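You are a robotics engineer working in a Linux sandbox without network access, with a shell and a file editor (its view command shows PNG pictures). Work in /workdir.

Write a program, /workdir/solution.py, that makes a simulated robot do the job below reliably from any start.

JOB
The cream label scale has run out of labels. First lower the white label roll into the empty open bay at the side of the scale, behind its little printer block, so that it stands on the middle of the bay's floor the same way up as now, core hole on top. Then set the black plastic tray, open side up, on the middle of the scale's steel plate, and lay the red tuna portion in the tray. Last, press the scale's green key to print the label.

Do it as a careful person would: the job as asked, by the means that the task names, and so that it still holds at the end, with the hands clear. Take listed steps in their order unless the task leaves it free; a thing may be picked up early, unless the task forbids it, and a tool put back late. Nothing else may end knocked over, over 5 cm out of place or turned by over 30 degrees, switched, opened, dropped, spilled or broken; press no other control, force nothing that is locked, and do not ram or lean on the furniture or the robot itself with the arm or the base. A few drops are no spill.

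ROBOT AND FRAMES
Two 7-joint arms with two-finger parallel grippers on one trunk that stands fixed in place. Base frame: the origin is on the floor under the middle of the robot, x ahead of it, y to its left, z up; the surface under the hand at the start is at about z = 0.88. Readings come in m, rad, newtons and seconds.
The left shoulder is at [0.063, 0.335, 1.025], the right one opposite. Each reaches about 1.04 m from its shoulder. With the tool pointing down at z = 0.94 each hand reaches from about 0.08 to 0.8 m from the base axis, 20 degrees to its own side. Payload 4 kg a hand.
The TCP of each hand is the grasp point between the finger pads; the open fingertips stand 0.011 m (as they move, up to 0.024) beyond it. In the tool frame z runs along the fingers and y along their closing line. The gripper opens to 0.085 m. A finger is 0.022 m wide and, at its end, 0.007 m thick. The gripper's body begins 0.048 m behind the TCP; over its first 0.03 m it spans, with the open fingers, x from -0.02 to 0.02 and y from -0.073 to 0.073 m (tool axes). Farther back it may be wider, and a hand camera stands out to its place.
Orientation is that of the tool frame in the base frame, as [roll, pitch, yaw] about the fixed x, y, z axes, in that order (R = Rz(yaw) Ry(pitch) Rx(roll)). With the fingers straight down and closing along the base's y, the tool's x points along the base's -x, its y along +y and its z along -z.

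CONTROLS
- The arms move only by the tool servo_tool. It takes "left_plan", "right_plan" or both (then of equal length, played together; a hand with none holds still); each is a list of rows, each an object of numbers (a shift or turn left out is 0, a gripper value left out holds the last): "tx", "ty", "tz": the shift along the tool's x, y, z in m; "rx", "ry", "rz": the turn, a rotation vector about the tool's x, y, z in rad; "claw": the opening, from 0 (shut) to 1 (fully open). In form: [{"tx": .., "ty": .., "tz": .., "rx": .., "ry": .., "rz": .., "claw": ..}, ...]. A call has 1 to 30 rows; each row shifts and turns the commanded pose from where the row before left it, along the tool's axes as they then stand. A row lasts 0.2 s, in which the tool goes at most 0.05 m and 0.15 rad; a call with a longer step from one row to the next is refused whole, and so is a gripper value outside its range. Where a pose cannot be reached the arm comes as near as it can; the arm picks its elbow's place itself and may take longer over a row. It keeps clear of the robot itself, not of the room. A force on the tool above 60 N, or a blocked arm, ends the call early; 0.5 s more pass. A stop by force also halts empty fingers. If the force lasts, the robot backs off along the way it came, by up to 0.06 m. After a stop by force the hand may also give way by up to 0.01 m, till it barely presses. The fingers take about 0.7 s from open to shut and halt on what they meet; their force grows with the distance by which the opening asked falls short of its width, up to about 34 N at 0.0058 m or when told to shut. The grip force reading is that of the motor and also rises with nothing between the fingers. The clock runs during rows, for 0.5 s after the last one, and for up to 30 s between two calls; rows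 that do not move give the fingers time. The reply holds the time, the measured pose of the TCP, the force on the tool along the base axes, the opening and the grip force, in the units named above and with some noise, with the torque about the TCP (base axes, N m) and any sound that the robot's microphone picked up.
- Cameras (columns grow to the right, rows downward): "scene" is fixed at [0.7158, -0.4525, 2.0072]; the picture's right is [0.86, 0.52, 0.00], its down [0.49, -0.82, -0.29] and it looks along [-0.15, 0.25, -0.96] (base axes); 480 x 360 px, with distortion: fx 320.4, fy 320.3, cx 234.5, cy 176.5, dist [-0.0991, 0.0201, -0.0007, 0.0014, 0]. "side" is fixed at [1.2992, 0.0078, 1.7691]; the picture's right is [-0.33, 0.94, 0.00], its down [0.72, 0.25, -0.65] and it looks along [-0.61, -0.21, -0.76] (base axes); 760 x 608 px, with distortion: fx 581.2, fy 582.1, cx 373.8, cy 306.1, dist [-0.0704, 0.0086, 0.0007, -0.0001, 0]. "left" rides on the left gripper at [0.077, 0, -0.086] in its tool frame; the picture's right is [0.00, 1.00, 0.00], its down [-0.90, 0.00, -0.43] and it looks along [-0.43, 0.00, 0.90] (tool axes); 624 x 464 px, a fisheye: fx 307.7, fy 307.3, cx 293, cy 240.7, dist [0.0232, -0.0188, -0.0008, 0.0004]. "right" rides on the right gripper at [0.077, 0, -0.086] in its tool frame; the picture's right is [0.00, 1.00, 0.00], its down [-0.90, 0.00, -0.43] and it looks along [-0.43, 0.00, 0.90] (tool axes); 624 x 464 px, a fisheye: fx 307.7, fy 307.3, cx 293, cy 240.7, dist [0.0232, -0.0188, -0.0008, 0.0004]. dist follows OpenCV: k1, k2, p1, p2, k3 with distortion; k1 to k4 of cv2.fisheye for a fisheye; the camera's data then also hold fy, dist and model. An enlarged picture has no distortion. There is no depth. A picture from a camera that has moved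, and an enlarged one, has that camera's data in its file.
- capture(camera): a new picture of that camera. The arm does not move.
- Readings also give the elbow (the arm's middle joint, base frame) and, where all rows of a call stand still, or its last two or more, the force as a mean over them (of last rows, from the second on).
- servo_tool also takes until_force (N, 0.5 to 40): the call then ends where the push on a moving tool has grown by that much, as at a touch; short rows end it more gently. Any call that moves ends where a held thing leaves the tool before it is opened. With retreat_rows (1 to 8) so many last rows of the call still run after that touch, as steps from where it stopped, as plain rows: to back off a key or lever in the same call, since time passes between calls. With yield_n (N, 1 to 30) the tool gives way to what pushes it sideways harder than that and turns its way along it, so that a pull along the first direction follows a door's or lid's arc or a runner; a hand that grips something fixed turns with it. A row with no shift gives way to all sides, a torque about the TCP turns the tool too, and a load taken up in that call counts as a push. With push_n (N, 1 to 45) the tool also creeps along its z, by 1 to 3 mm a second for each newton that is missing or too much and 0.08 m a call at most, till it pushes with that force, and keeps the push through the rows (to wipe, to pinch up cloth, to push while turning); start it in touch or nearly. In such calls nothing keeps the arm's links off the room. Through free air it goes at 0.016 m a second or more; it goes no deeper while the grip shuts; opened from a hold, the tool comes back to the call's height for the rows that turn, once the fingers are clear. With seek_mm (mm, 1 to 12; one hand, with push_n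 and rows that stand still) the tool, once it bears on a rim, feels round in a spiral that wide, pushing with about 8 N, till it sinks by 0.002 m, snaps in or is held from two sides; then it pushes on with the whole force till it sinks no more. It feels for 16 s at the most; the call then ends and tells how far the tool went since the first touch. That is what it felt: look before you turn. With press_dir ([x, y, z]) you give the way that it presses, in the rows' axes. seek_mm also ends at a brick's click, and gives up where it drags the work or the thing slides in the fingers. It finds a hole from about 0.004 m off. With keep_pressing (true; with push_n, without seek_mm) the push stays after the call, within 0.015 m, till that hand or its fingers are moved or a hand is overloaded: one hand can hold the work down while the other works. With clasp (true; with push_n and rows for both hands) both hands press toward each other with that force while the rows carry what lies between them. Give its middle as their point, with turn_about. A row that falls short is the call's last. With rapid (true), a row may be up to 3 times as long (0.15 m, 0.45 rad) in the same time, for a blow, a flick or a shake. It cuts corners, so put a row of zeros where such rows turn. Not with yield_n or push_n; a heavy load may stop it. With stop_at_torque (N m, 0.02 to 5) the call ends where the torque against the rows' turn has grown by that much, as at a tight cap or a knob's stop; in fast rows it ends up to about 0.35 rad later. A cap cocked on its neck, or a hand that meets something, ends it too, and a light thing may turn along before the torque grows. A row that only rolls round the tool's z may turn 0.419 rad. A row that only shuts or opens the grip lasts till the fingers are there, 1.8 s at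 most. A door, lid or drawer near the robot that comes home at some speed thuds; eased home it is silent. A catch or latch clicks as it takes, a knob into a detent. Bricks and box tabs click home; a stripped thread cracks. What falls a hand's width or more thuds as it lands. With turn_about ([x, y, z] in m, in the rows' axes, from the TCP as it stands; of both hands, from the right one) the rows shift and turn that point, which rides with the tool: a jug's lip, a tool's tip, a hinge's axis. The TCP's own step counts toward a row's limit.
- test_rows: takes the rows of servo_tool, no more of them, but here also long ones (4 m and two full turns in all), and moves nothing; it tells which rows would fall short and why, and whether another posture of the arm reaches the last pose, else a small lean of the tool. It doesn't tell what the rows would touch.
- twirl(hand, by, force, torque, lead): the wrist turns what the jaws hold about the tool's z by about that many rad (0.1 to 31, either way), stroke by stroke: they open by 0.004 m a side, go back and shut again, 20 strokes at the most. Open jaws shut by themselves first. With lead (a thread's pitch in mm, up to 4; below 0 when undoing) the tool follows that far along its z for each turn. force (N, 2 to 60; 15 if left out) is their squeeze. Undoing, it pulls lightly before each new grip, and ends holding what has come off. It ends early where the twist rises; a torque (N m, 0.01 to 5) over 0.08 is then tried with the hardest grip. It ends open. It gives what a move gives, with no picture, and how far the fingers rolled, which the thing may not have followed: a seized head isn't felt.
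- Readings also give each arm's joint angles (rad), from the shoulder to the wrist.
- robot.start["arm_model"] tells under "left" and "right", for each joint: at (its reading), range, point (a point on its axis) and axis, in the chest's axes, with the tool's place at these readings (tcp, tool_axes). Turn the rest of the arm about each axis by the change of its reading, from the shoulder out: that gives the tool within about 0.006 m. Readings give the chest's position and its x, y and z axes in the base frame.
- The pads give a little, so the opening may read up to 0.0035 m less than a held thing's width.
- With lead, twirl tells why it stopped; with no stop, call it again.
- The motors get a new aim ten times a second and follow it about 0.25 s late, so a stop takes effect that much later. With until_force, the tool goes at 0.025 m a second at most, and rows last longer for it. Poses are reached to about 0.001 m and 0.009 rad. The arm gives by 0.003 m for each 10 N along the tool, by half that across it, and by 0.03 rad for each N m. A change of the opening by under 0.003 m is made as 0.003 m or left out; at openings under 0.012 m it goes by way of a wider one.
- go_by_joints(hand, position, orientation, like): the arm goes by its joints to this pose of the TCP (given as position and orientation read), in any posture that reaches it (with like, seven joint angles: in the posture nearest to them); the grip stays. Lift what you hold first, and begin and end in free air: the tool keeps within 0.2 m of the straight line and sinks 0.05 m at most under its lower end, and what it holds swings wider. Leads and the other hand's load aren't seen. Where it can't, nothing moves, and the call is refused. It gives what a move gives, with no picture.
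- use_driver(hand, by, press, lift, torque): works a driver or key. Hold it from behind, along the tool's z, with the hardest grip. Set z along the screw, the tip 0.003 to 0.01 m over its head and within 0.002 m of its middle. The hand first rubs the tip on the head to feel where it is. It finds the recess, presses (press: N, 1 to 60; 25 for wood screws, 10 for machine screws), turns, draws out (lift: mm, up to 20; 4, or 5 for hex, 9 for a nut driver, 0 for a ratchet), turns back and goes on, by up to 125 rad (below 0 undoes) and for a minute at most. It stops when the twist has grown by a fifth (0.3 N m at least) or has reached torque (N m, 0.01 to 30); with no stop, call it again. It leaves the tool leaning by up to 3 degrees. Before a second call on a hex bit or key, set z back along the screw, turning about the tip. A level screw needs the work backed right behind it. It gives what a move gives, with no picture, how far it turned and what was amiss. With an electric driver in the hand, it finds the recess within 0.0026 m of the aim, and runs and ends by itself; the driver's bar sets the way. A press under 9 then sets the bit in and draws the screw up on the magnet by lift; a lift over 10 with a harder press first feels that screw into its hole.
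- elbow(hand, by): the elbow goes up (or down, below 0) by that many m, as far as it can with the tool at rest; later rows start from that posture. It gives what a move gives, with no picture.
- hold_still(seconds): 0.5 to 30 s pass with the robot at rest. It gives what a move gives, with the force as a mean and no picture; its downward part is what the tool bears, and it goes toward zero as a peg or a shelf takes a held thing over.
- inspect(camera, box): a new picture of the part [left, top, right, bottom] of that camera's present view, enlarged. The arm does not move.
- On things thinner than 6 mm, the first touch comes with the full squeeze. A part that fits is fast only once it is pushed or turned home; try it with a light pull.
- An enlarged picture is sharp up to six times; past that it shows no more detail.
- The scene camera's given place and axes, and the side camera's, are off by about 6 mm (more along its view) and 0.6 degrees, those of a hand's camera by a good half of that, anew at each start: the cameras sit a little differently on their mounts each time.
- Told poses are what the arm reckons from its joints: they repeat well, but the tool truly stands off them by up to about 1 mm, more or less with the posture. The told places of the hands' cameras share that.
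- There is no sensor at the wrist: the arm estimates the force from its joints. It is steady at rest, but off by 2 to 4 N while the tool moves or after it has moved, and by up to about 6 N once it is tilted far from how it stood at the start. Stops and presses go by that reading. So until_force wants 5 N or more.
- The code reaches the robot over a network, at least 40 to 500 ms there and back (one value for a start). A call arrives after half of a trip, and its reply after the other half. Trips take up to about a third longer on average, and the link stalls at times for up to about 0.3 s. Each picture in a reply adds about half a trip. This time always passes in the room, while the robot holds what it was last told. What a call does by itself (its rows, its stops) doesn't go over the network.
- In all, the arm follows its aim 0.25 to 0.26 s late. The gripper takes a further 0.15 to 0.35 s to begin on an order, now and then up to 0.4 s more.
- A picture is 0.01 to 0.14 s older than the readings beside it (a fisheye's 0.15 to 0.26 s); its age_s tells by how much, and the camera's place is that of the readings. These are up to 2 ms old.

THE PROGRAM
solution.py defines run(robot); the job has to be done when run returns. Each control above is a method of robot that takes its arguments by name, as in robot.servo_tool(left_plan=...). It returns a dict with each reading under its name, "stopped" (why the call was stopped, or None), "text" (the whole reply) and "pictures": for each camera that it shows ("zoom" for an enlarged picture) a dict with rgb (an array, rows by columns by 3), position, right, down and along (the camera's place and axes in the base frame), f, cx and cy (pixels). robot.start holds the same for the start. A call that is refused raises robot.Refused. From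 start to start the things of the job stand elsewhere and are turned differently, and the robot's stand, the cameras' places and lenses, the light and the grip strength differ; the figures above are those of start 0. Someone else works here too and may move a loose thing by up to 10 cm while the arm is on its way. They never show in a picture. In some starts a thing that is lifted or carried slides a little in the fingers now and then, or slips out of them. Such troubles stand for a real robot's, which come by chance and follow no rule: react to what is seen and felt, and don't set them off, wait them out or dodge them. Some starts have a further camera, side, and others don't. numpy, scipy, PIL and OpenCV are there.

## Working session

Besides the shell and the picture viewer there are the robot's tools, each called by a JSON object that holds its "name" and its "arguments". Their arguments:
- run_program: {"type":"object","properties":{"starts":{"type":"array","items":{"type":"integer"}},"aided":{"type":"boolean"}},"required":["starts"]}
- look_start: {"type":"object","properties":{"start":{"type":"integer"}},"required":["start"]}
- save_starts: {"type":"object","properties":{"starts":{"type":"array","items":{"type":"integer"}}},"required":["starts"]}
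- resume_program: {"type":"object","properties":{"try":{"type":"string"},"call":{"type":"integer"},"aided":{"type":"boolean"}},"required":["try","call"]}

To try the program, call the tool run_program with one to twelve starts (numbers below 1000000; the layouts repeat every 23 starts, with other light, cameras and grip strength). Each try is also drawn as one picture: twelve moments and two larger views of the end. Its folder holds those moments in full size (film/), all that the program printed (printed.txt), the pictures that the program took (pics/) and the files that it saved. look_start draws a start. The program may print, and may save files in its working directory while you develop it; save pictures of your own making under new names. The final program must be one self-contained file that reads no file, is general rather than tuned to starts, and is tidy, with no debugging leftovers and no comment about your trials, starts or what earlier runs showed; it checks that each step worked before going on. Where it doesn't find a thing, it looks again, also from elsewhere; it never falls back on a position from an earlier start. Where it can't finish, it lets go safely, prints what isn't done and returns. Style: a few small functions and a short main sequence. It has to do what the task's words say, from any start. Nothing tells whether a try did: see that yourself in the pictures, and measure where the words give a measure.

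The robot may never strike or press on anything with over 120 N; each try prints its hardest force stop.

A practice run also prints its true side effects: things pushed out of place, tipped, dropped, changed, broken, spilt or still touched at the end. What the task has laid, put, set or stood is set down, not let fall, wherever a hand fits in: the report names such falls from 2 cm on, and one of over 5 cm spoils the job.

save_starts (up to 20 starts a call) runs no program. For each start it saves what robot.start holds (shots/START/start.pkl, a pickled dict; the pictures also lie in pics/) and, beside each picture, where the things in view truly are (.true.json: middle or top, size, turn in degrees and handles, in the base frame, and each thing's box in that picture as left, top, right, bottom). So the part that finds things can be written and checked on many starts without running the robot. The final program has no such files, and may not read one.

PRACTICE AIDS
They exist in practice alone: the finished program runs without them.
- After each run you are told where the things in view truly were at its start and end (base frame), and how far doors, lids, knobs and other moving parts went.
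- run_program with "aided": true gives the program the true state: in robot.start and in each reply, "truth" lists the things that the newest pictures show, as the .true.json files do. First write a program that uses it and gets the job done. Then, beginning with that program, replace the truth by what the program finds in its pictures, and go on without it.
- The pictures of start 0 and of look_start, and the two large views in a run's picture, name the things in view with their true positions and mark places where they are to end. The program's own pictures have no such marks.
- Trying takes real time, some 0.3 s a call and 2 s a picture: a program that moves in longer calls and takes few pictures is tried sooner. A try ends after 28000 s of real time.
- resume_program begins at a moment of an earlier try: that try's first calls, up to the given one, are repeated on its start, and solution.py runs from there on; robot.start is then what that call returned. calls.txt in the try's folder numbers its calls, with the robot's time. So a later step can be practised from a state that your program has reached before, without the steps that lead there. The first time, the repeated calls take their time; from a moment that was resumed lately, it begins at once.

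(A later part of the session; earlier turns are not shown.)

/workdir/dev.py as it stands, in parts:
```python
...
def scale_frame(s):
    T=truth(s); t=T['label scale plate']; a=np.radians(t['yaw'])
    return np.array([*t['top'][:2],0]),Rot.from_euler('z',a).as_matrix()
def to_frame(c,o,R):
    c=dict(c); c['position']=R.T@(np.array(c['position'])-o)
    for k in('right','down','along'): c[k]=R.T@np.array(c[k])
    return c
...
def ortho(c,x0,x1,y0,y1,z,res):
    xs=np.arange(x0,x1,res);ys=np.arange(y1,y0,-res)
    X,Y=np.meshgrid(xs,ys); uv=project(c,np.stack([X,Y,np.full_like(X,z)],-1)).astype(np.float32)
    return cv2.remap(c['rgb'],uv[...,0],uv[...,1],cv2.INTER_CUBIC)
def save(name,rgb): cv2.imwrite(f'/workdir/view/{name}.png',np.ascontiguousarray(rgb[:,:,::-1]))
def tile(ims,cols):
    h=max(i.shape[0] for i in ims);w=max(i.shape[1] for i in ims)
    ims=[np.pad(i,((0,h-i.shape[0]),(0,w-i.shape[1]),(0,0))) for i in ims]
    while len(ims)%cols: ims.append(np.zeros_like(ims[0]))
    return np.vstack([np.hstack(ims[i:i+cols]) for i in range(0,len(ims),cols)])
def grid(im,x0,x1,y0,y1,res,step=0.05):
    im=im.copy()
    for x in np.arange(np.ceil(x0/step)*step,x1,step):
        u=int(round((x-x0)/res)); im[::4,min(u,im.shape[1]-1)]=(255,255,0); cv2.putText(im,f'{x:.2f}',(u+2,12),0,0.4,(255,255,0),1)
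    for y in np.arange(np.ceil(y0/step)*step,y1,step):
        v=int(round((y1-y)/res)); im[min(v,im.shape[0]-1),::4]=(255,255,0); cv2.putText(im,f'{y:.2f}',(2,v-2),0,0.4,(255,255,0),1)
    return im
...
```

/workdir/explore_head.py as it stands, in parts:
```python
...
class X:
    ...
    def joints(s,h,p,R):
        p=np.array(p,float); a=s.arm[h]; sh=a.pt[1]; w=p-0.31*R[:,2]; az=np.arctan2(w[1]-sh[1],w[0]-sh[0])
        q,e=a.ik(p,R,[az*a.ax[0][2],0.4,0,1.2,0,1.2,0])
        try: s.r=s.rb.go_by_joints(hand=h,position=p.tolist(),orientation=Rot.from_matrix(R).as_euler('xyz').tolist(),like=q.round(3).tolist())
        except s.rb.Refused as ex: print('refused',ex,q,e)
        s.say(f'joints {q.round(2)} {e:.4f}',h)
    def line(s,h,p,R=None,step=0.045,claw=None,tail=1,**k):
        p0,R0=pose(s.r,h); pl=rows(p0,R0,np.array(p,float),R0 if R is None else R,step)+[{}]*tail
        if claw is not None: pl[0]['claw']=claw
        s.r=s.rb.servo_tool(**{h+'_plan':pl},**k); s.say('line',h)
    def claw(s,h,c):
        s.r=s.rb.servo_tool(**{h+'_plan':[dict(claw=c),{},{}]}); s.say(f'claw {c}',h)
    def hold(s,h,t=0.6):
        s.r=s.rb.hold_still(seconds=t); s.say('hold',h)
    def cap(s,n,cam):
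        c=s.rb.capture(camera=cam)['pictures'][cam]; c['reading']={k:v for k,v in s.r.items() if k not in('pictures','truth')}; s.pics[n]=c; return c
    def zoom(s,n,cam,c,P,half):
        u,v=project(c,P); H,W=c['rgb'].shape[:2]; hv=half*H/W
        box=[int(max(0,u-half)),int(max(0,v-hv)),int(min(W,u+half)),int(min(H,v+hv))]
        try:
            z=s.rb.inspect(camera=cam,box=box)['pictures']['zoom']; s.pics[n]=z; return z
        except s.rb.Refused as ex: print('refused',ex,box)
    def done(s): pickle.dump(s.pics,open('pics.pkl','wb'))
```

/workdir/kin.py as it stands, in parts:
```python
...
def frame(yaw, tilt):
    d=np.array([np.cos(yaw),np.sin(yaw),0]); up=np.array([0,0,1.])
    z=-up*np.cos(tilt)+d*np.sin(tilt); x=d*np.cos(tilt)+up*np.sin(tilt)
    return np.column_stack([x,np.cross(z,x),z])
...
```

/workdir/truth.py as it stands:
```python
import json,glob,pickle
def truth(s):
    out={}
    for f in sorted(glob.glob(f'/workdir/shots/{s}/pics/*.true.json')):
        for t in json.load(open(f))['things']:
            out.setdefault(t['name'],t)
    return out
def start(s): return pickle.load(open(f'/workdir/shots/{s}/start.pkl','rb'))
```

View /workdir/view/m1.png

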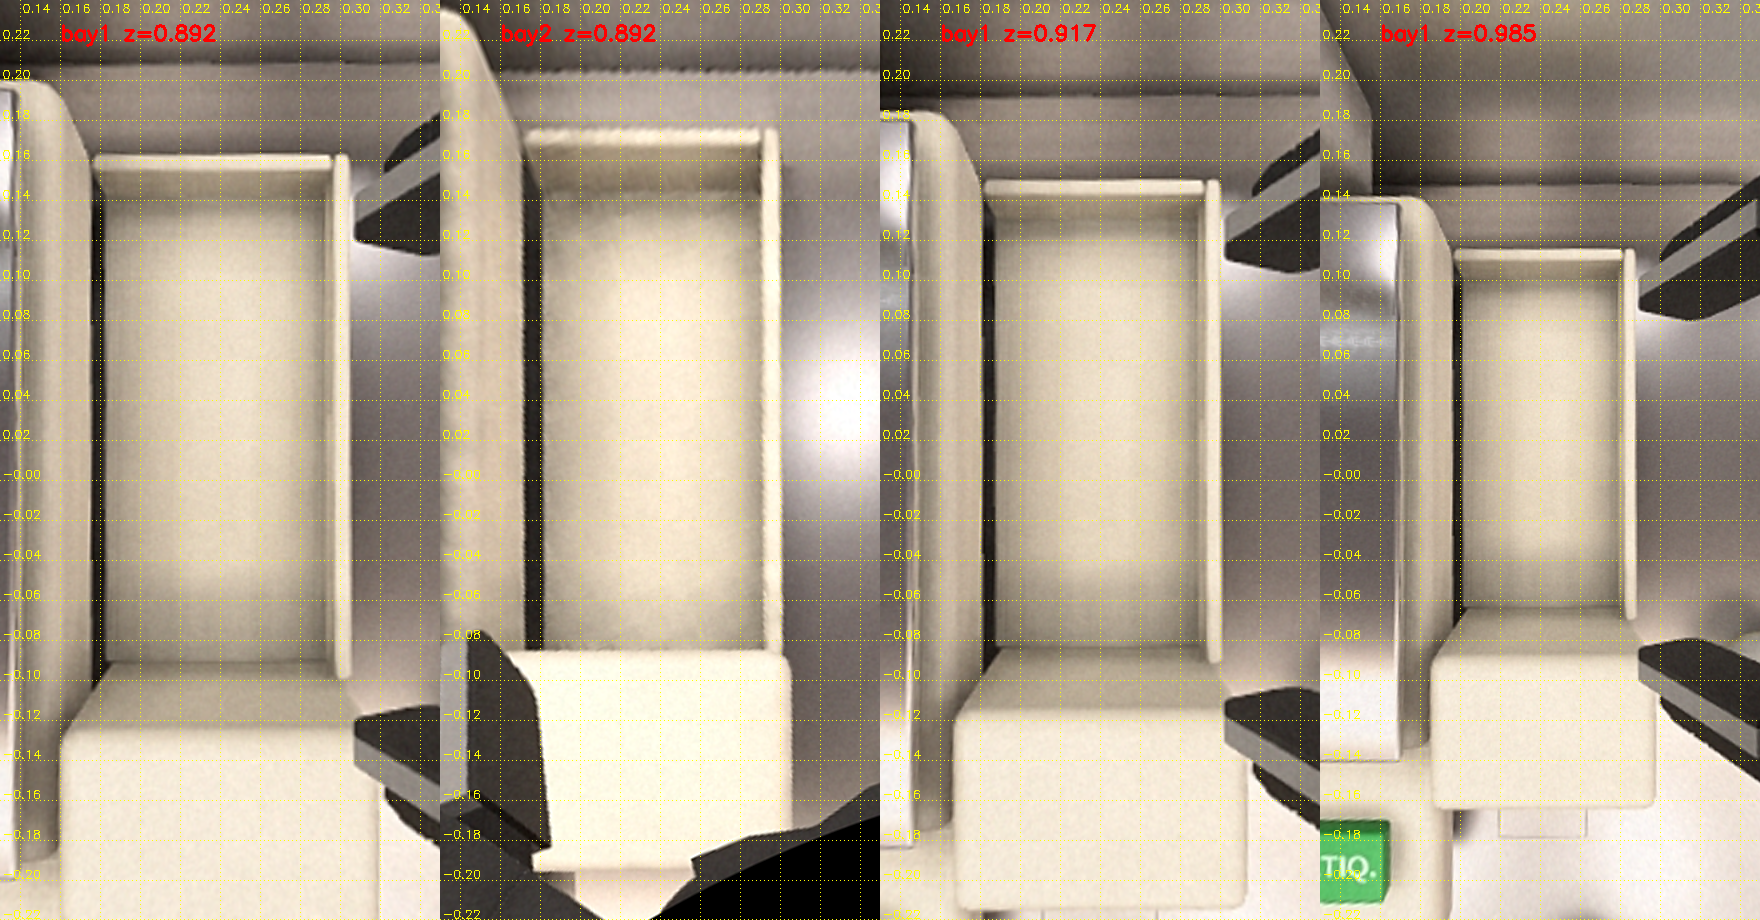

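View /workdir/view/m2.png

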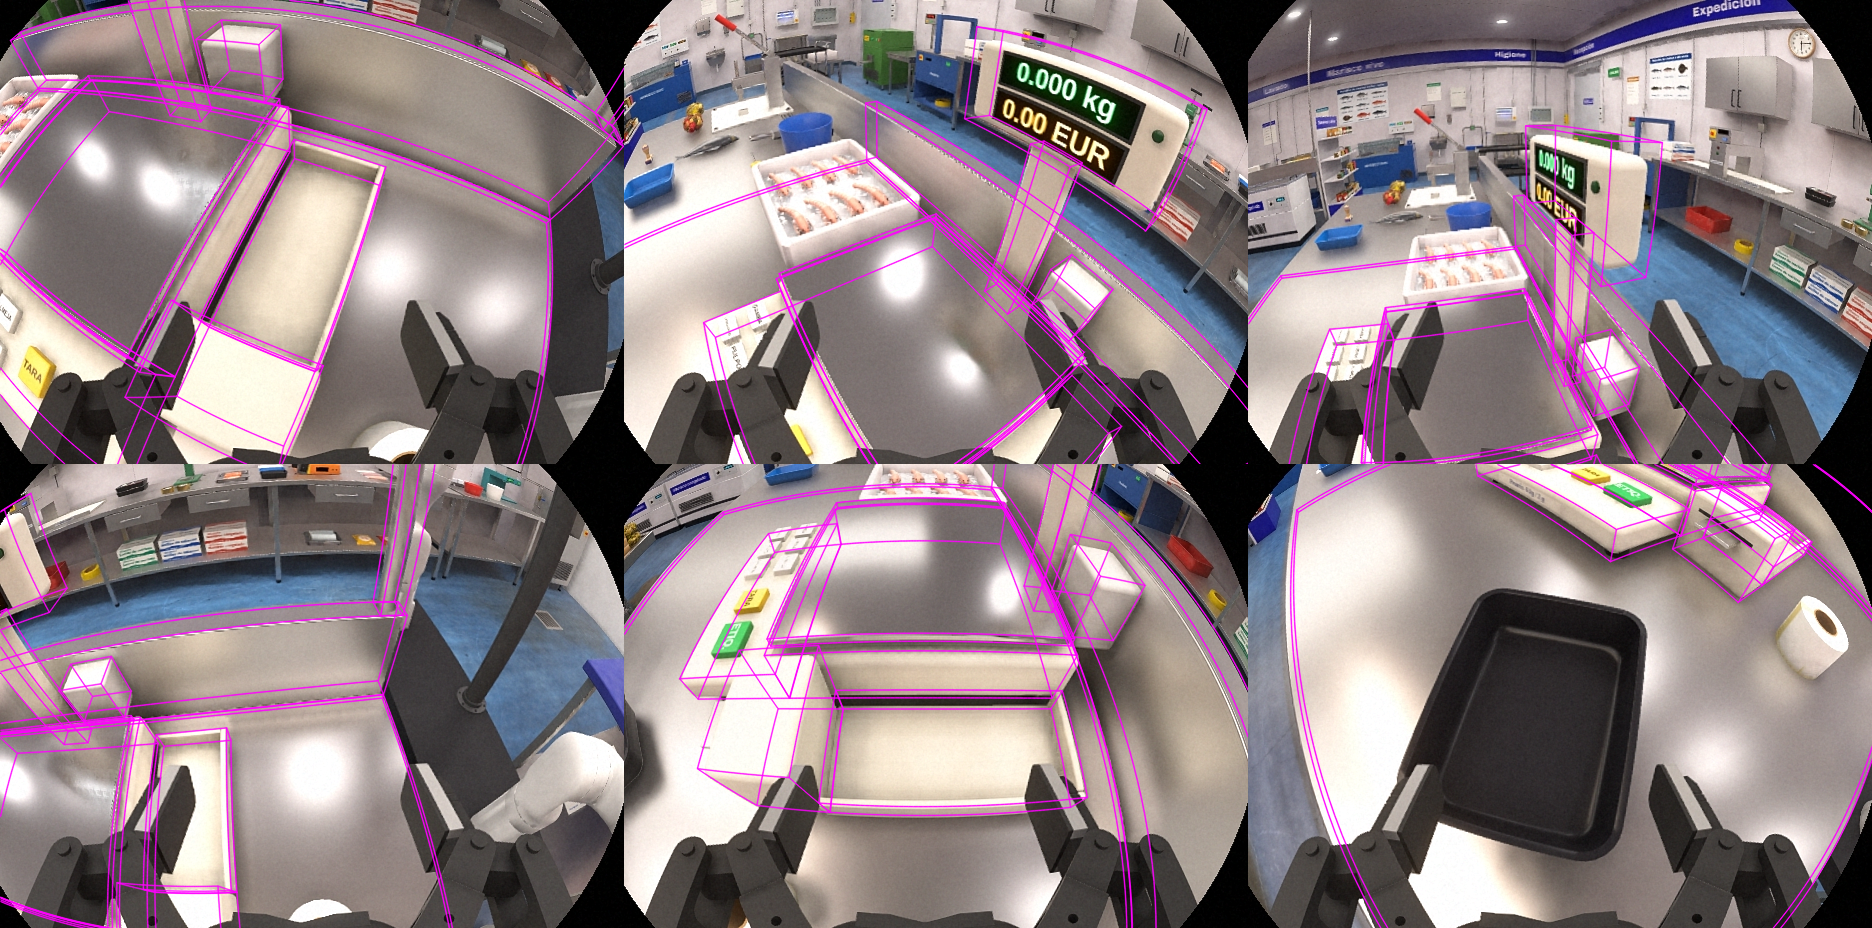

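View /workdir/view/m3.png

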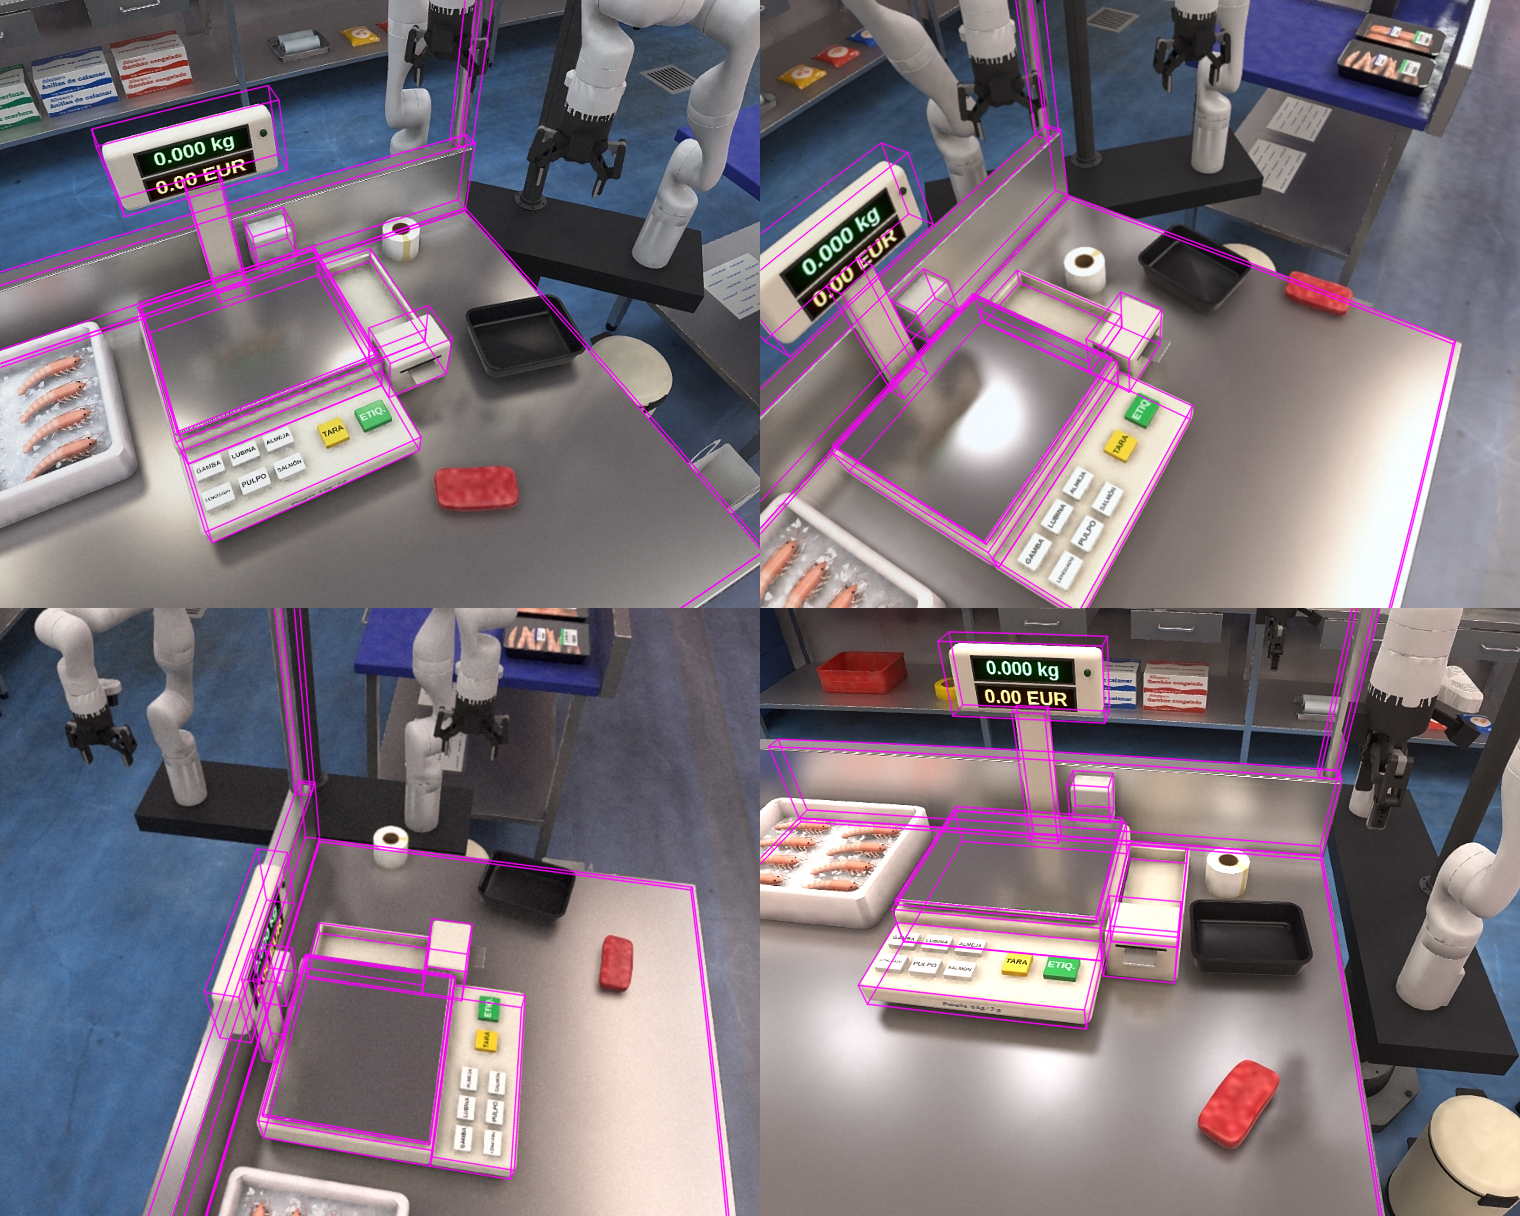

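```bash
cd /workdir; python3 - <<'E'
from dev import *
C=pickle.load(open('survey.pkl','rb'))
o,R=scale_frame(3);T=truth(3)
def objcam(n,name):
    t=T[name]; p=R.T@(np.array([*t['centre'][:2],0])-o); return to_frame(C[n],p,Rot.from_euler('z',np.radians(t['yaw']-180)).as_matrix())
def g(n,name,hx,hy,z,res=0.0004,step=0.01):
    im=ortho(objcam(n,name),-hx,hx,-hy,hy,z,res); im=(255*(im/255.)**0.55).astype(np.uint8)
    im=grid(im,-hx,hx,-hy,hy,res,0.02); cv2.putText(im,f'{n} z={z}',(60,40),0,0.7,(255,0,0),2); return im
save('m1',tile([g('tray1','food tray',.12,.1,.925),g('tray1','food tray',.12,.1,.883),g('tray2','food tray',.12,.1,.925),g('tray2','food tray',.12,.1,.883),g('tray3','food tray',.12,.1,.925),g('tray3','food tray',.12,.1,.883),
 g('tuna1','tuna portion',.12,.06,.902),g('tuna2','tuna portion',.12,.06,.902),g('tuna3','tuna portion',.12,.06,.902)],3))
E
cat explore_head.py > solution.py; cat >> solution.py <<'E'
def run(robot):
    x=X(robot); h='left'
    x.joints('right',(0.35,-0.35,1.2),frame(0,0.2))
    # roll: wall grip, closing along base y
    roll=np.array([0.431,0.42,0.0]); R=frame(0,0)
    x.joints(h,roll+[0,0.028,1.05],R); x.claw(h,0.56); x.hold(h)
    x.line(h,roll+[0,0.028,0.975]); x.cap('roll_above',h)
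    x.line(h,roll+[0,0.028,0.935],step=0.005,until_force=6); x.cap('roll_in',h)
    x.claw(h,0); x.hold(h)
    x.line(h,roll+[0,0.028,1.02]); x.hold(h); x.cap('roll_up',h)
    sd=x.cap('side','side'); x.zoom('roll_side','side',sd,roll+[0,0,1.0],90)
    x.line(h,roll+[0,0.028,0.95]); x.line(h,roll+[0,0.028,0.925],step=0.004,until_force=6); x.hold(h)
    x.claw(h,0.5); x.line(h,roll+[0,0.028,1.05]); x.cap('roll_after',h); print([t for t in x.rb.capture(camera='scene')['truth'] if 'roll' in t['name']])
    # tray: long wall
    tr=np.array([0.544,0.738,0]); a=np.radians(-49); n=np.array([-np.sin(a),np.cos(a),0])
    g=tr-n*0.065; R=frame(a,0.0)
    x.joints(h,g+[0,0,1.05],R); x.claw(h,0.45)
    x.line(h,g+[0,0,0.96]); x.line(h,g+[0,0,0.922],step=0.005,until_force=6); x.cap('tray_in',h)
    x.claw(h,0); x.hold(h); x.cap('tray_shut',h); x.zoom('tray_side0','side',sd,tr+[0,0,0.93],110)
    x.line(h,g+[0,0,1.0]); x.hold(h); x.cap('tray_up',h); x.zoom('tray_side','side',sd,tr+[0,0,0.98],110)
    print([t for t in x.rb.capture(camera='scene')['truth'] if 'tray' in t['name']])
    x.line(h,g+[0,0,0.945]); x.line(h,g+[0,0,0.91],step=0.004,until_force=6); x.hold(h)
    x.claw(h,0.4); x.line(h,g+[0,0,1.05]); print([t for t in x.rb.capture(camera='scene')['truth'] if 'tray' in t['name']])
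    # tuna
    tu=np.array([0.288,0.838,0]); R=frame(np.radians(80),0.0)
    x.joints(h,tu+[0,0,1.03],R); x.claw(h,1)
    x.line(h,tu+[0,0,0.94]); x.line(h,tu+[0,0,0.904],step=0.005,until_force=6)
    for w in (0.074,0.070,0.066,0.062):
        x.claw(h,w/0.085)
    x.line(h,tu+[0,0,0.93]); x.hold(h); x.cap('tuna_up',h); print([t for t in x.rb.capture(camera='scene')['truth'] if 'tuna' in t['name']])
    x.line(h,tu+[0,0,0.90],step=0.004,until_force=6); x.hold(h); x.claw(h,1); x.line(h,tu+[0,0,1.03]); x.cap('tuna_after',h)
    # key
    k=np.array([0.705,0.49,0]); R=frame(0.2,0.2)
    x.joints(h,k+[0,0,1.08],R); x.claw(h,0); k=k-0.024*R[:,2]
    x.line(h,k+[0,0,0.97]); x.hold(h); x.line(h,k+[0,0,0.94],step=0.003,until_force=10); x.hold(h); x.zoom('key_side','side',sd,(0.7,0.3,1.1),300)
    x.line(h,k+[0,0,1.1]); x.cap('end_side','side'); x.cap('end_scene','scene')
    x.done()
E
```

```text
(no output)
```

View /workdir/view/m1.png

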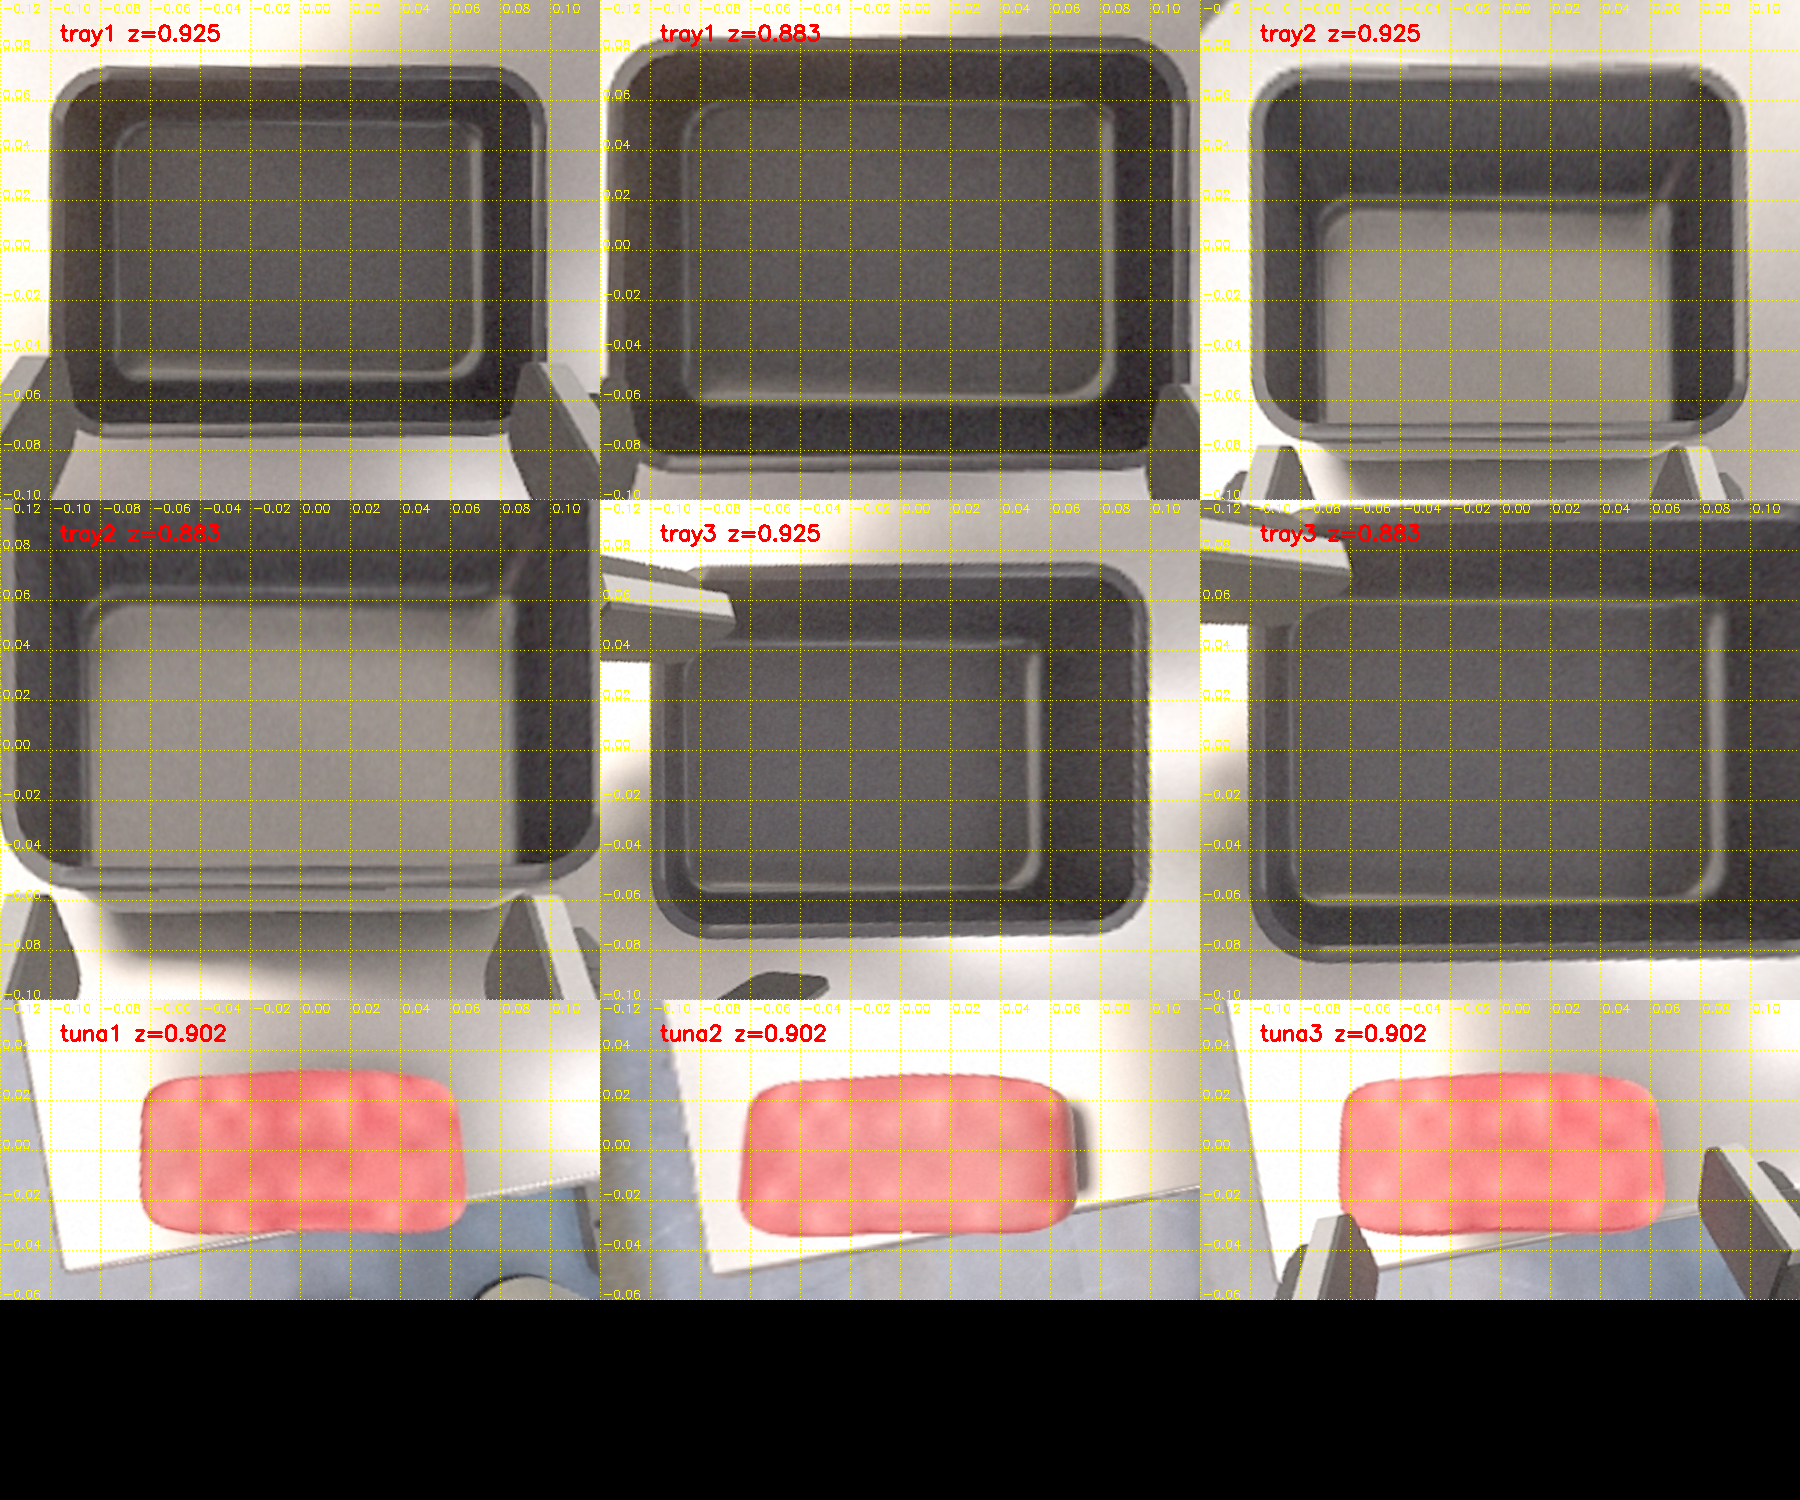

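{"name": "run_program", "arguments": {"starts": [3], "aided": true}}

```text
start 3: the program ran to its end; ended at 107 s after 69 calls; force stops 1, the hardest at 60 N; side effects: none; picture: runs/005_start3/film.png
truly, at the start (base frame, m): label roll middle [0.431, 0.42, 0.91], turned -161.0 degrees; label roll bay top [0.593, 0.26, 0.892], turned 180.0 degrees; food tray middle [0.544, 0.738, 0.902], turned -49.0 degrees; label scale plate top [0.83, 0.27, 0.985], turned 180.0 degrees; tuna portion middle [0.288, 0.838, 0.894], turned -100.0 degrees; label scale print key middle [0.705, 0.49, 0.946], slid to -0.0 (shut 0.0, open 0.005)
truly, at the end (base frame, m): label roll middle [0.432, 0.428, 0.91], turned -162.0 degrees; label roll bay top [0.593, 0.26, 0.892], turned 180.0 degrees; food tray middle [0.544, 0.737, 0.902], turned -49.0 degrees; label scale plate top [0.83, 0.27, 0.985], turned 180.0 degrees; tuna portion middle [0.288, 0.838, 0.894], turned -102.0 degrees; label scale print key middle [0.705, 0.49, 0.946], slid to -0.0 (shut 0.0, open 0.005); label scale tare key middle [0.775, 0.49, 0.946], slid to -0.0 (shut 0.0, open 0.005); label scale salmon key middle [0.858, 0.515, 0.946], slid to -0.0 (shut 0.0, open 0.005); label scale clam key middle [0.858, 0.465, 0.946], slid to -0.0 (shut 0.0, open 0.005); label scale octopus key middle [0.914, 0.515, 0.946], slid to -0.0 (shut 0.0, open 0.005); label scale bass key middle [0.914, 0.465, 0.946], slid to -0.0 (shut 0.0, open 0.005); label scale pan middle [0.83, 0.27, 0.981], slid to -0.0 (shut -0.003, open 0.009); label scale sole key middle [0.97, 0.515, 0.946], slid to -0.0 (shut 0.0, open 0.005); label scale prawn key middle [0.97, 0.465, 0.946], slid to -0.0 (shut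 0.0, open 0.005)
truly, parts that move: label scale print key slides from 0 (shut) to 5 (open) mm: -0 at the start, -0 to 3.3 on the way, -0 at the end; label scale tare key slides from 0 (shut) to 5 (open) mm: -0 at the start, -0 to -0 on the way, -0 at the end; label scale clam key slides from 0 (shut) to 5 (open) mm: -0 at the start, -0 to -0 on the way, -0 at the end; label scale pan slides from -3 (shut) to 9 (open) mm: -0 at the start, -0 to -0 on the way, -0 at the end; label scale salmon key slides from 0 (shut) to 5 (open) mm: -0 at the start, -0 to -0 on the way, -0 at the end; label scale bass key slides from 0 (shut) to 5 (open) mm: -0 at the start, -0 to -0 on the way, -0 at the end; label scale octopus key slides from 0 (shut) to 5 (open) mm: -0 at the start, -0 to -0 on the way, -0 at the end; label scale prawn key slides from 0 (shut) to 5 (open) mm: -0 at the start, -0 to -0 on the way, -0 at the end
far: 1, the hardest at 60 N']
claw 1 left t 89.7 [0.2885, 0.8388, 0.9042] [-3.142, -0.004, 1.395] F [3.1, 0.4, 3.1] [3.08, 0.45, 2.74] T [-0.11, 0.27, -0.15] gap 0.0848 0.1 q [-1.117, 0.702, 0.063, 1.306, -0.044, 1.134, -0.211] None ['stops so far: 1, the hardest at 60 N']
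line left t 91.3 [0.2883, 0.8386, 1.0306] [-3.142, -0.004, 1.395] F [0.7, 0.2, 2.8] None T [0.06, 0.14, -0.16] gap 0.0848 0.0 q [-1.112, 0.614, 0.08, 1.047, -0.047, 1.478, -0.213] None ['stops so far: 1, the hardest at 60 N']
joints [-0.25  0.77  0.01  0.61 -0.01  1.56  0.05] 0.0000 left t 94.8 [0.7048, 0.4895, 1.0804] [-3.138, -0.203, 0.197] F [1.1, 3.1, 2.7] None T [-0.51, 0.12, -0.19] gap 0.0848 0.1 q [-0.258, 0.771, -0.035, 0.62, 0.019, 1.55, 0.04] None ['stops so far: 1, the hardest at 60 N']
claw 0 left t 97.1 [0.7046, 0.4899, 1.0801] [-3.14, -0.203, 0.199] F [1.1, 3.2, 2.7] [1.09, 3.15, 2.7] T [-0.51, 0.12, -0.19] gap 0.0 30.8 q [-0.26, 0.771, -0.035, 0.62, 0.019, 1.55, 0.04] None ['stops so far: 1, the hardest at 60 N']
line left t 98.4 [0.7003, 0.4888, 0.9938] [-3.14, -0.203, 0.199] F [0.7, 0.0, 1.1] None T [0.03, -0.06, -0.25] gap 0.0 30.6 q [-0.248, 0.745, 0.003, 0.942, -0.012, 1.251, 0.054] None ['stops so far: 1, the hardest at 60 N']
hold left t 99.7 [0.7004, 0.4888, 0.9937] [-3.14, -0.203, 0.199] F [0.8, 0.0, 1.4] [0.79, 0.01, 1.41] T [0.04, -0.05, -0.25] gap 0.0 30.1 q [-0.248, 0.745, 0.003, 0.942, -0.012, 1.251, 0.054] None ['stops so far: 1, the hardest at 60 N']
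line left t 102.8 [0.7001, 0.4889, 0.9747] [-3.138, -0.211, 0.199] F [0.3, -0.4, 4.5] None T [0.03, -0.04, -0.03] gap 0.0 28.4 q [-0.248, 0.747, 0.003, 1.004, -0.012, 1.182, 0.054] stopped in row 12 (left hand): the force on the tool changed by as much as was asked; the commanded pose now lies on the row's line, as far along as the tool got ['heard: click', 'stops so far: 1, the hardest at 60 N', "stopped in row 12 (left hand): the force on the tool changed by as much as was asked; the commanded pose now lies on the row's line, as far along as the tool got"]
hold left t 104.1 [0.7001, 0.4889, 0.9749] [-3.138, -0.211, 0.199] F [0.4, -0.4, 4.3] [0.33, -0.45, 4.25] T [0.01, -0.02, -0.03] gap 0.0 28.0 q [-0.248, 0.747, 0.003, 1.004, -0.01, 1.182, 0.054] None ['stops so far: 1, the hardest at 60 N']
line left t 106.1 [0.7013, 0.49, 1.121] [-3.14, -0.21, 0.199] F [0.6, 0.5, 3.3] None T [-0.14, 0.0, -0.04] gap 0.0 30.5 q [-0.248, 0.792, 0.016, 0.443, -0.021, 1.696, 0.054] None ['stops so far: 1, the hardest at 60 N']
```

```bash
cd /workdir; sed 's/ q \[[^]]*\]//; s/T \[[^]]*\]//' runs/005_start3/printed.txt | cut -c1-300 | head -48; python3 - <<'E'
from dev import *
P=pickle.load(open('runs/005_start3/pics.pkl','rb'))
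def lab(n):
    im=cv2.resize(P[n]['rgb'],(480,360),interpolation=cv2.INTER_AREA); cv2.putText(im,n,(5,20),0,0.7,(255,255,0),2); return im
N=list(P); print(N)
save('sv1',tile([lab(n) for n in N if n not in('side',)],4))
E
```

```text
joints [-0.11 -0.19 -0.02  1.55 -0.02  1.58  0.1 ] 0.0000 right t 7.5 [0.3497, -0.3501, 1.2004] [3.138, -0.199, 0.004] F [-0.1, 2.4, 1.4] None  gap 0.0853 0.0 None []
joints [-0.37  0.21 -0.07  1.62  0.01  1.32  0.29] 0.0000 left t 16.5 [0.4309, 0.4483, 1.0503] [3.138, -0.003, 0.004] F [3.0, 1.5, 2.6] None  gap 0.0853 0.1 None []
claw 0.56 left t 18.4 [0.4309, 0.4483, 1.0502] [3.138, -0.003, 0.004] F [3.0, 1.4, 2.6] [2.99, 1.48, 2.62]  gap 0.0473 0.2 None []
hold left t 19.7 [0.4309, 0.4483, 1.0502] [3.138, -0.003, 0.004] F [3.0, 1.5, 2.6] [2.98, 1.47, 2.61]  gap 0.0473 0.0 None []
line left t 21.0 [0.4302, 0.4483, 0.9751] [3.138, -0.002, 0.004] F [1.0, 1.2, 3.1] None  gap 0.0473 0.1 None []
line left t 23.0 [0.4309, 0.4477, 0.9611] [3.137, -0.002, 0.004] F [1.1, 0.5, 4.8] None  gap 0.0473 0.1 stopped in row 5 (left hand): the force on the tool changed by as much as was asked; the commanded pose now lies on the row's line, as far along as the tool got ["stopped in row 5 (left hand): the
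claw 0 left t 25.4 [0.4318, 0.4472, 0.9639] [-3.138, -0.004, 0.0] F [2.9, -1.7, 7.5] [2.34, -0.92, 6.87]  gap 0.0 27.3 None []
hold left t 26.7 [0.4318, 0.4472, 0.9639] [-3.138, -0.004, 0.0] F [2.9, -1.6, 7.6] [2.9, -1.67, 7.52]  gap 0.0 28.2 None []
line left t 27.8 [0.4307, 0.4496, 1.0111] [-3.14, -0.002, 0.0] F [0.6, 1.5, 1.8] None  gap 0.0 30.0 stopped in row 2 (left hand): the held thing left the tool; the commanded pose is now the measured one ['stopped in row 2 (left hand): the held thing left the tool; the commanded pose is now the measu
hold left t 29.1 [0.4307, 0.4496, 1.0111] [-3.14, 0.0, 0.0] F [0.7, 1.5, 1.8] [0.64, 1.51, 1.84]  gap 0.0 30.1 None []
line left t 31.3 [0.431, 0.4482, 0.964] [-3.141, 0.005, 0.002] F [0.7, 0.0, 1.1] None  gap 0.0 29.4 stopped in row 3 (left hand): the force on the tool passed its limit at 60 N (the readings are from after the stop); the commanded pose is now the measured one ['stops so far: 1, the hardest at 60 N',
line left t 32.4 [0.4315, 0.4481, 0.964] [-3.141, 0.003, 0.0] F [0.7, 0.0, 3.6] None  gap 0.0 29.5 stopped in row 2 (left hand): the force on the tool changed by as much as was asked; the commanded pose now lies on the row's line, as far along as the tool got ['stops so far: 1, the hardest at 60 N',
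hold left t 33.7 [0.4315, 0.4481, 0.964] [-3.141, 0.003, 0.0] F [1.2, 0.1, 0.8] [1.17, 0.06, 1.18]  gap 0.0 29.8 None ['stops so far: 1, the hardest at 60 N']
claw 0.5 left t 35.6 [0.4315, 0.4481, 0.964] [-3.141, 0.003, 0.0] F [1.3, 0.3, 0.7] [1.24, 0.2, 0.83]  gap 0.0429 0.2 None ['stops so far: 1, the hardest at 60 N']
line left t 36.9 [0.4306, 0.448, 1.0497] [-3.14, 0.002, 0.0] F [1.6, 0.4, 1.3] None  gap 0.0429 0.1 None ['stops so far: 1, the hardest at 60 N']
[{'name': 'label roll', 'centre': [0.432, 0.428, 0.91], 'size': [0.08, 0.08, 0.06], 'yaw': -162.0, 'tilt': 0, 'foot_top_z': [0.88, 0.94]}, {'name': 'label roll bay', 'top': [0.593, 0.26, 0.892], 'size': [0.1, 0.14], 'yaw': 180.0}]
joints [-0.83  0.67 -0.3   0.92  0.18  1.58  1.45] 0.0000 left t 41.8 [0.4947, 0.6951, 1.0494] [3.142, 0.002, -0.852] F [0.5, -0.3, 0.9] None  gap 0.0429 0.0 None ['stops so far: 1, the hardest at 60 N']
claw 0.45 left t 43.4 [0.4947, 0.6952, 1.0507] [-3.14, 0.002, -0.852] F [0.3, 0.0, 0.7] [0.33, 0.0, 0.7]  gap 0.038 0.1 None ['stops so far: 1, the hardest at 60 N']
line left t 45.0 [0.4954, 0.695, 0.9598] [3.142, 0.002, -0.852] F [-0.2, 0.6, 2.8] None  gap 0.038 0.1 None ['stops so far: 1, the hardest at 60 N']
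line left t 47.4 [0.4947, 0.6961, 0.9215] [-3.14, 0.002, -0.852] F [0.9, -0.2, 2.2] None  gap 0.038 0.0 None ['stops so far: 1, the hardest at 60 N']
claw 0 left t 49.6 [0.4962, 0.6966, 0.9277] [-3.108, 0.002, -0.85] F [0.0, -1.6, 7.8] [0.24, -1.01, 5.22]  gap 0.0039 33.8 None ['stops so far: 1, the hardest at 60 N']
hold left t 50.9 [0.4963, 0.6967, 0.9279] [-3.107, 0.002, -0.85] F [0.3, -1.4, 7.8] [0.25, -1.51, 7.77]  gap 0.0039 33.2 None ['stops so far: 1, the hardest at 60 N']
line left t 52.8 [0.4947, 0.6961, 0.9946] [3.142, 0.002, -0.852] F [1.3, 0.2, 1.2] None  gap 0.0029 32.7 None ['stops so far: 1, the hardest at 60 N']
hold left t 54.1 [0.4945, 0.6961, 0.9943] [3.142, 0.002, -0.852] F [1.2, 0.2, 1.1] [1.22, 0.13, 1.06]  gap 0.0029 32.7 None ['stops so far: 1, the hardest at 60 N']
[{'name': 'food tray', 'centre': [0.544, 0.739, 0.967], 'size': [0.19, 0.14, 0.045], 'yaw': -49.0, 'tilt': 8, 'foot_top_z': [0.935, 0.998]}]
line left t 56.2 [0.4951, 0.6951, 0.9448] [3.142, 0.002, -0.852] F [-0.2, 0.8, 0.8] None  gap 0.0029 32.8 None ['stops so far: 1, the hardest at 60 N']
line left t 58.0 [0.4964, 0.6957, 0.9346] [-3.124, 0.002, -0.852] F [-2.1, 1.0, 3.7] None  gap 0.0029 32.2 stopped in row 5 (left hand): the force on the tool changed by as much as was asked; the commanded pose now lies on the row's line, as far along as the tool got ['stops so far: 1, the hardest a
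hold left t 59.3 [0.4954, 0.6954, 0.9351] [-3.129, 0.002, -0.854] F [-1.8, 0.0, 4.5] [-1.3, 0.56, 4.07]  gap 0.0029 32.6 None ['stops so far: 1, the hardest at 60 N']
claw 0.4 left t 61.0 [0.4957, 0.6951, 0.9336] [-3.141, 0.002, -0.853] F [-1.2, 1.0, 2.7] [-1.33, 0.76, 3.08]  gap 0.0341 0.2 None ['stops so far: 1, the hardest at 60 N']
line left t 62.6 [0.4946, 0.6955, 1.0509] [-3.141, 0.0, -0.853] F [0.1, 0.4, 2.6] None  gap 0.0341 0.0 None ['stops so far: 1, the hardest at 60 N']
[{'name': 'food tray', 'centre': [0.544, 0.737, 0.902], 'size': [0.19, 0.14, 0.045], 'yaw': -49.0, 'tilt': 0, 'foot_top_z': [0.88, 0.925]}]
joints [-1.12  0.62  0.05  1.05 -0.03  1.48 -0.22] 0.0000 left t 68.7 [0.2879, 0.8378, 1.0299] [3.141, 0.002, 1.395] F [1.9, 0.6, 2.7] None  gap 0.0341 0.1 None ['stops so far: 1, the hardest at 60 N']
claw 1 left t 70.8 [0.2881, 0.8377, 1.03] [3.141, 0.0, 1.395] F [1.9, 0.5, 2.7] [1.87, 0.58, 2.76]  gap 0.0853 0.1 None ['stops so far: 1, the hardest at 60 N']
line left t 72.2 [0.288, 0.8381, 0.9398] [3.141, 0.002, 1.395] F [0.1, 0.5, 2.5] None  gap 0.0853 0.2 None ['stops so far: 1, the hardest at 60 N']
line left t 74.7 [0.288, 0.8384, 0.9035] [3.141, 0.002, 1.395] F [0.7, 0.6, 3.1] None  gap 0.0853 0.1 None ['stops so far: 1, the hardest at 60 N']
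claw 0.8705882352941176 left t 76.6 [0.288, 0.8384, 0.9035] [3.141, 0.002, 1.395] F [0.7, 0.7, 3.1] [0.68, 0.65, 3.08]  gap 0.0744 0.0 None ['stops so far: 1, the hardest at 60 N']
claw 0.823529411764706 left t 77.9 [0.288, 0.8384, 0.9036] [3.141, 0.002, 1.395] F [0.6, 0.7, 3.0] [0.65, 0.68, 3.04]  gap 0.0705 0.1 None ['stops so far: 1, the hardest at 60 N']
claw 0.7764705882352941 left t 79.4 [0.288, 0.8384, 0.9036] [3.141, 0.002, 1.395] F [0.9, 0.9, 3.2] [0.75, 0.82, 3.15]  gap 0.0663 0.5 None ['stops so far: 1, the hardest at 60 N']
claw 0.7294117647058823 left t 81.1 [0.2881, 0.8384, 0.9039] [-3.141, 0.0, 1.393] F [0.8, 0.9, 3.9] [0.78, 0.91, 3.6]  gap 0.0637 3.1 None ['stops so far: 1, the hardest at 60 N']
line left t 82.2 [0.2874, 0.8382, 0.9302] [-3.141, 0.001, 1.395] F [2.1, -0.3, 0.2] None  gap 0.0632 3.0 None ['stops so far: 1, the hardest at 60 N']
hold left t 83.5 [0.2875, 0.8383, 0.9303] [-3.141, 0.001, 1.395] F [2.1, -0.2, 0.5] [2.12, -0.28, 0.4]  gap 0.0632 3.2 None ['stops so far: 1, the hardest at 60 N']
[{'name': 'tuna portion', 'centre': [0.287, 0.837, 0.916], 'size': [0.131, 0.067, 0.028], 'yaw': -100.0, 'tilt': 25, 'foot_top_z': [0.874, 0.958]}]
line left t 86.7 [0.2884, 0.8385, 0.9033] [-3.142, -0.002, 1.395] F [3.1, 0.4, 1.6] None  gap 0.0632 2.5 stopped in row 9 (left hand): the force on the tool changed by as much as was asked; the commanded pose now lies on the row's line, as far along as the tool got ['stops so far: 1, the hardest at 
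hold left t 88.0 [0.2885, 0.8387, 0.9041] [-3.142, -0.004, 1.395] F [3.2, 0.4, 1.4] [3.12, 0.44, 1.39]  gap 0.0632 2.4 None ['stops so far: 1, the hardest at 60 N']
claw 1 left t 89.7 [0.2885, 0.8388, 0.9042] [-3.142, -0.004, 1.395] F [3.1, 0.4, 3.1] [3.08, 0.45, 2.74]  gap 0.0848 0.1 None ['stops so far: 1, the hardest at 60 N']
line left t 91.3 [0.2883, 0.8386, 1.0306] [-3.142, -0.004, 1.395] F [0.7, 0.2, 2.8] None  gap 0.0848 0.0 None ['stops so far: 1, the hardest at 60 N']
joints [-0.25  0.77  0.01  0.61 -0.01  1.56  0.05] 0.0000 left t 94.8 [0.7048, 0.4895, 1.0804] [-3.138, -0.203, 0.197] F [1.1, 3.1, 2.7] None  gap 0.0848 0.1 None ['stops so far: 1, the hardest at 60 N']
claw 0 left t 97.1 [0.7046, 0.4899, 1.0801] [-3.14, -0.203, 0.199] F [1.1, 3.2, 2.7] [1.09, 3.15, 2.7]  gap 0.0 30.8 None ['stops so far: 1, the hardest at 60 N']
['roll_above', 'roll_in', 'roll_up', 'side', 'roll_side', 'roll_after', 'tray_in', 'tray_shut', 'tray_side0', 'tray_up', 'tray_side', 'tuna_up', 'tuna_after', 'key_side', 'end_side', 'end_scene']
```

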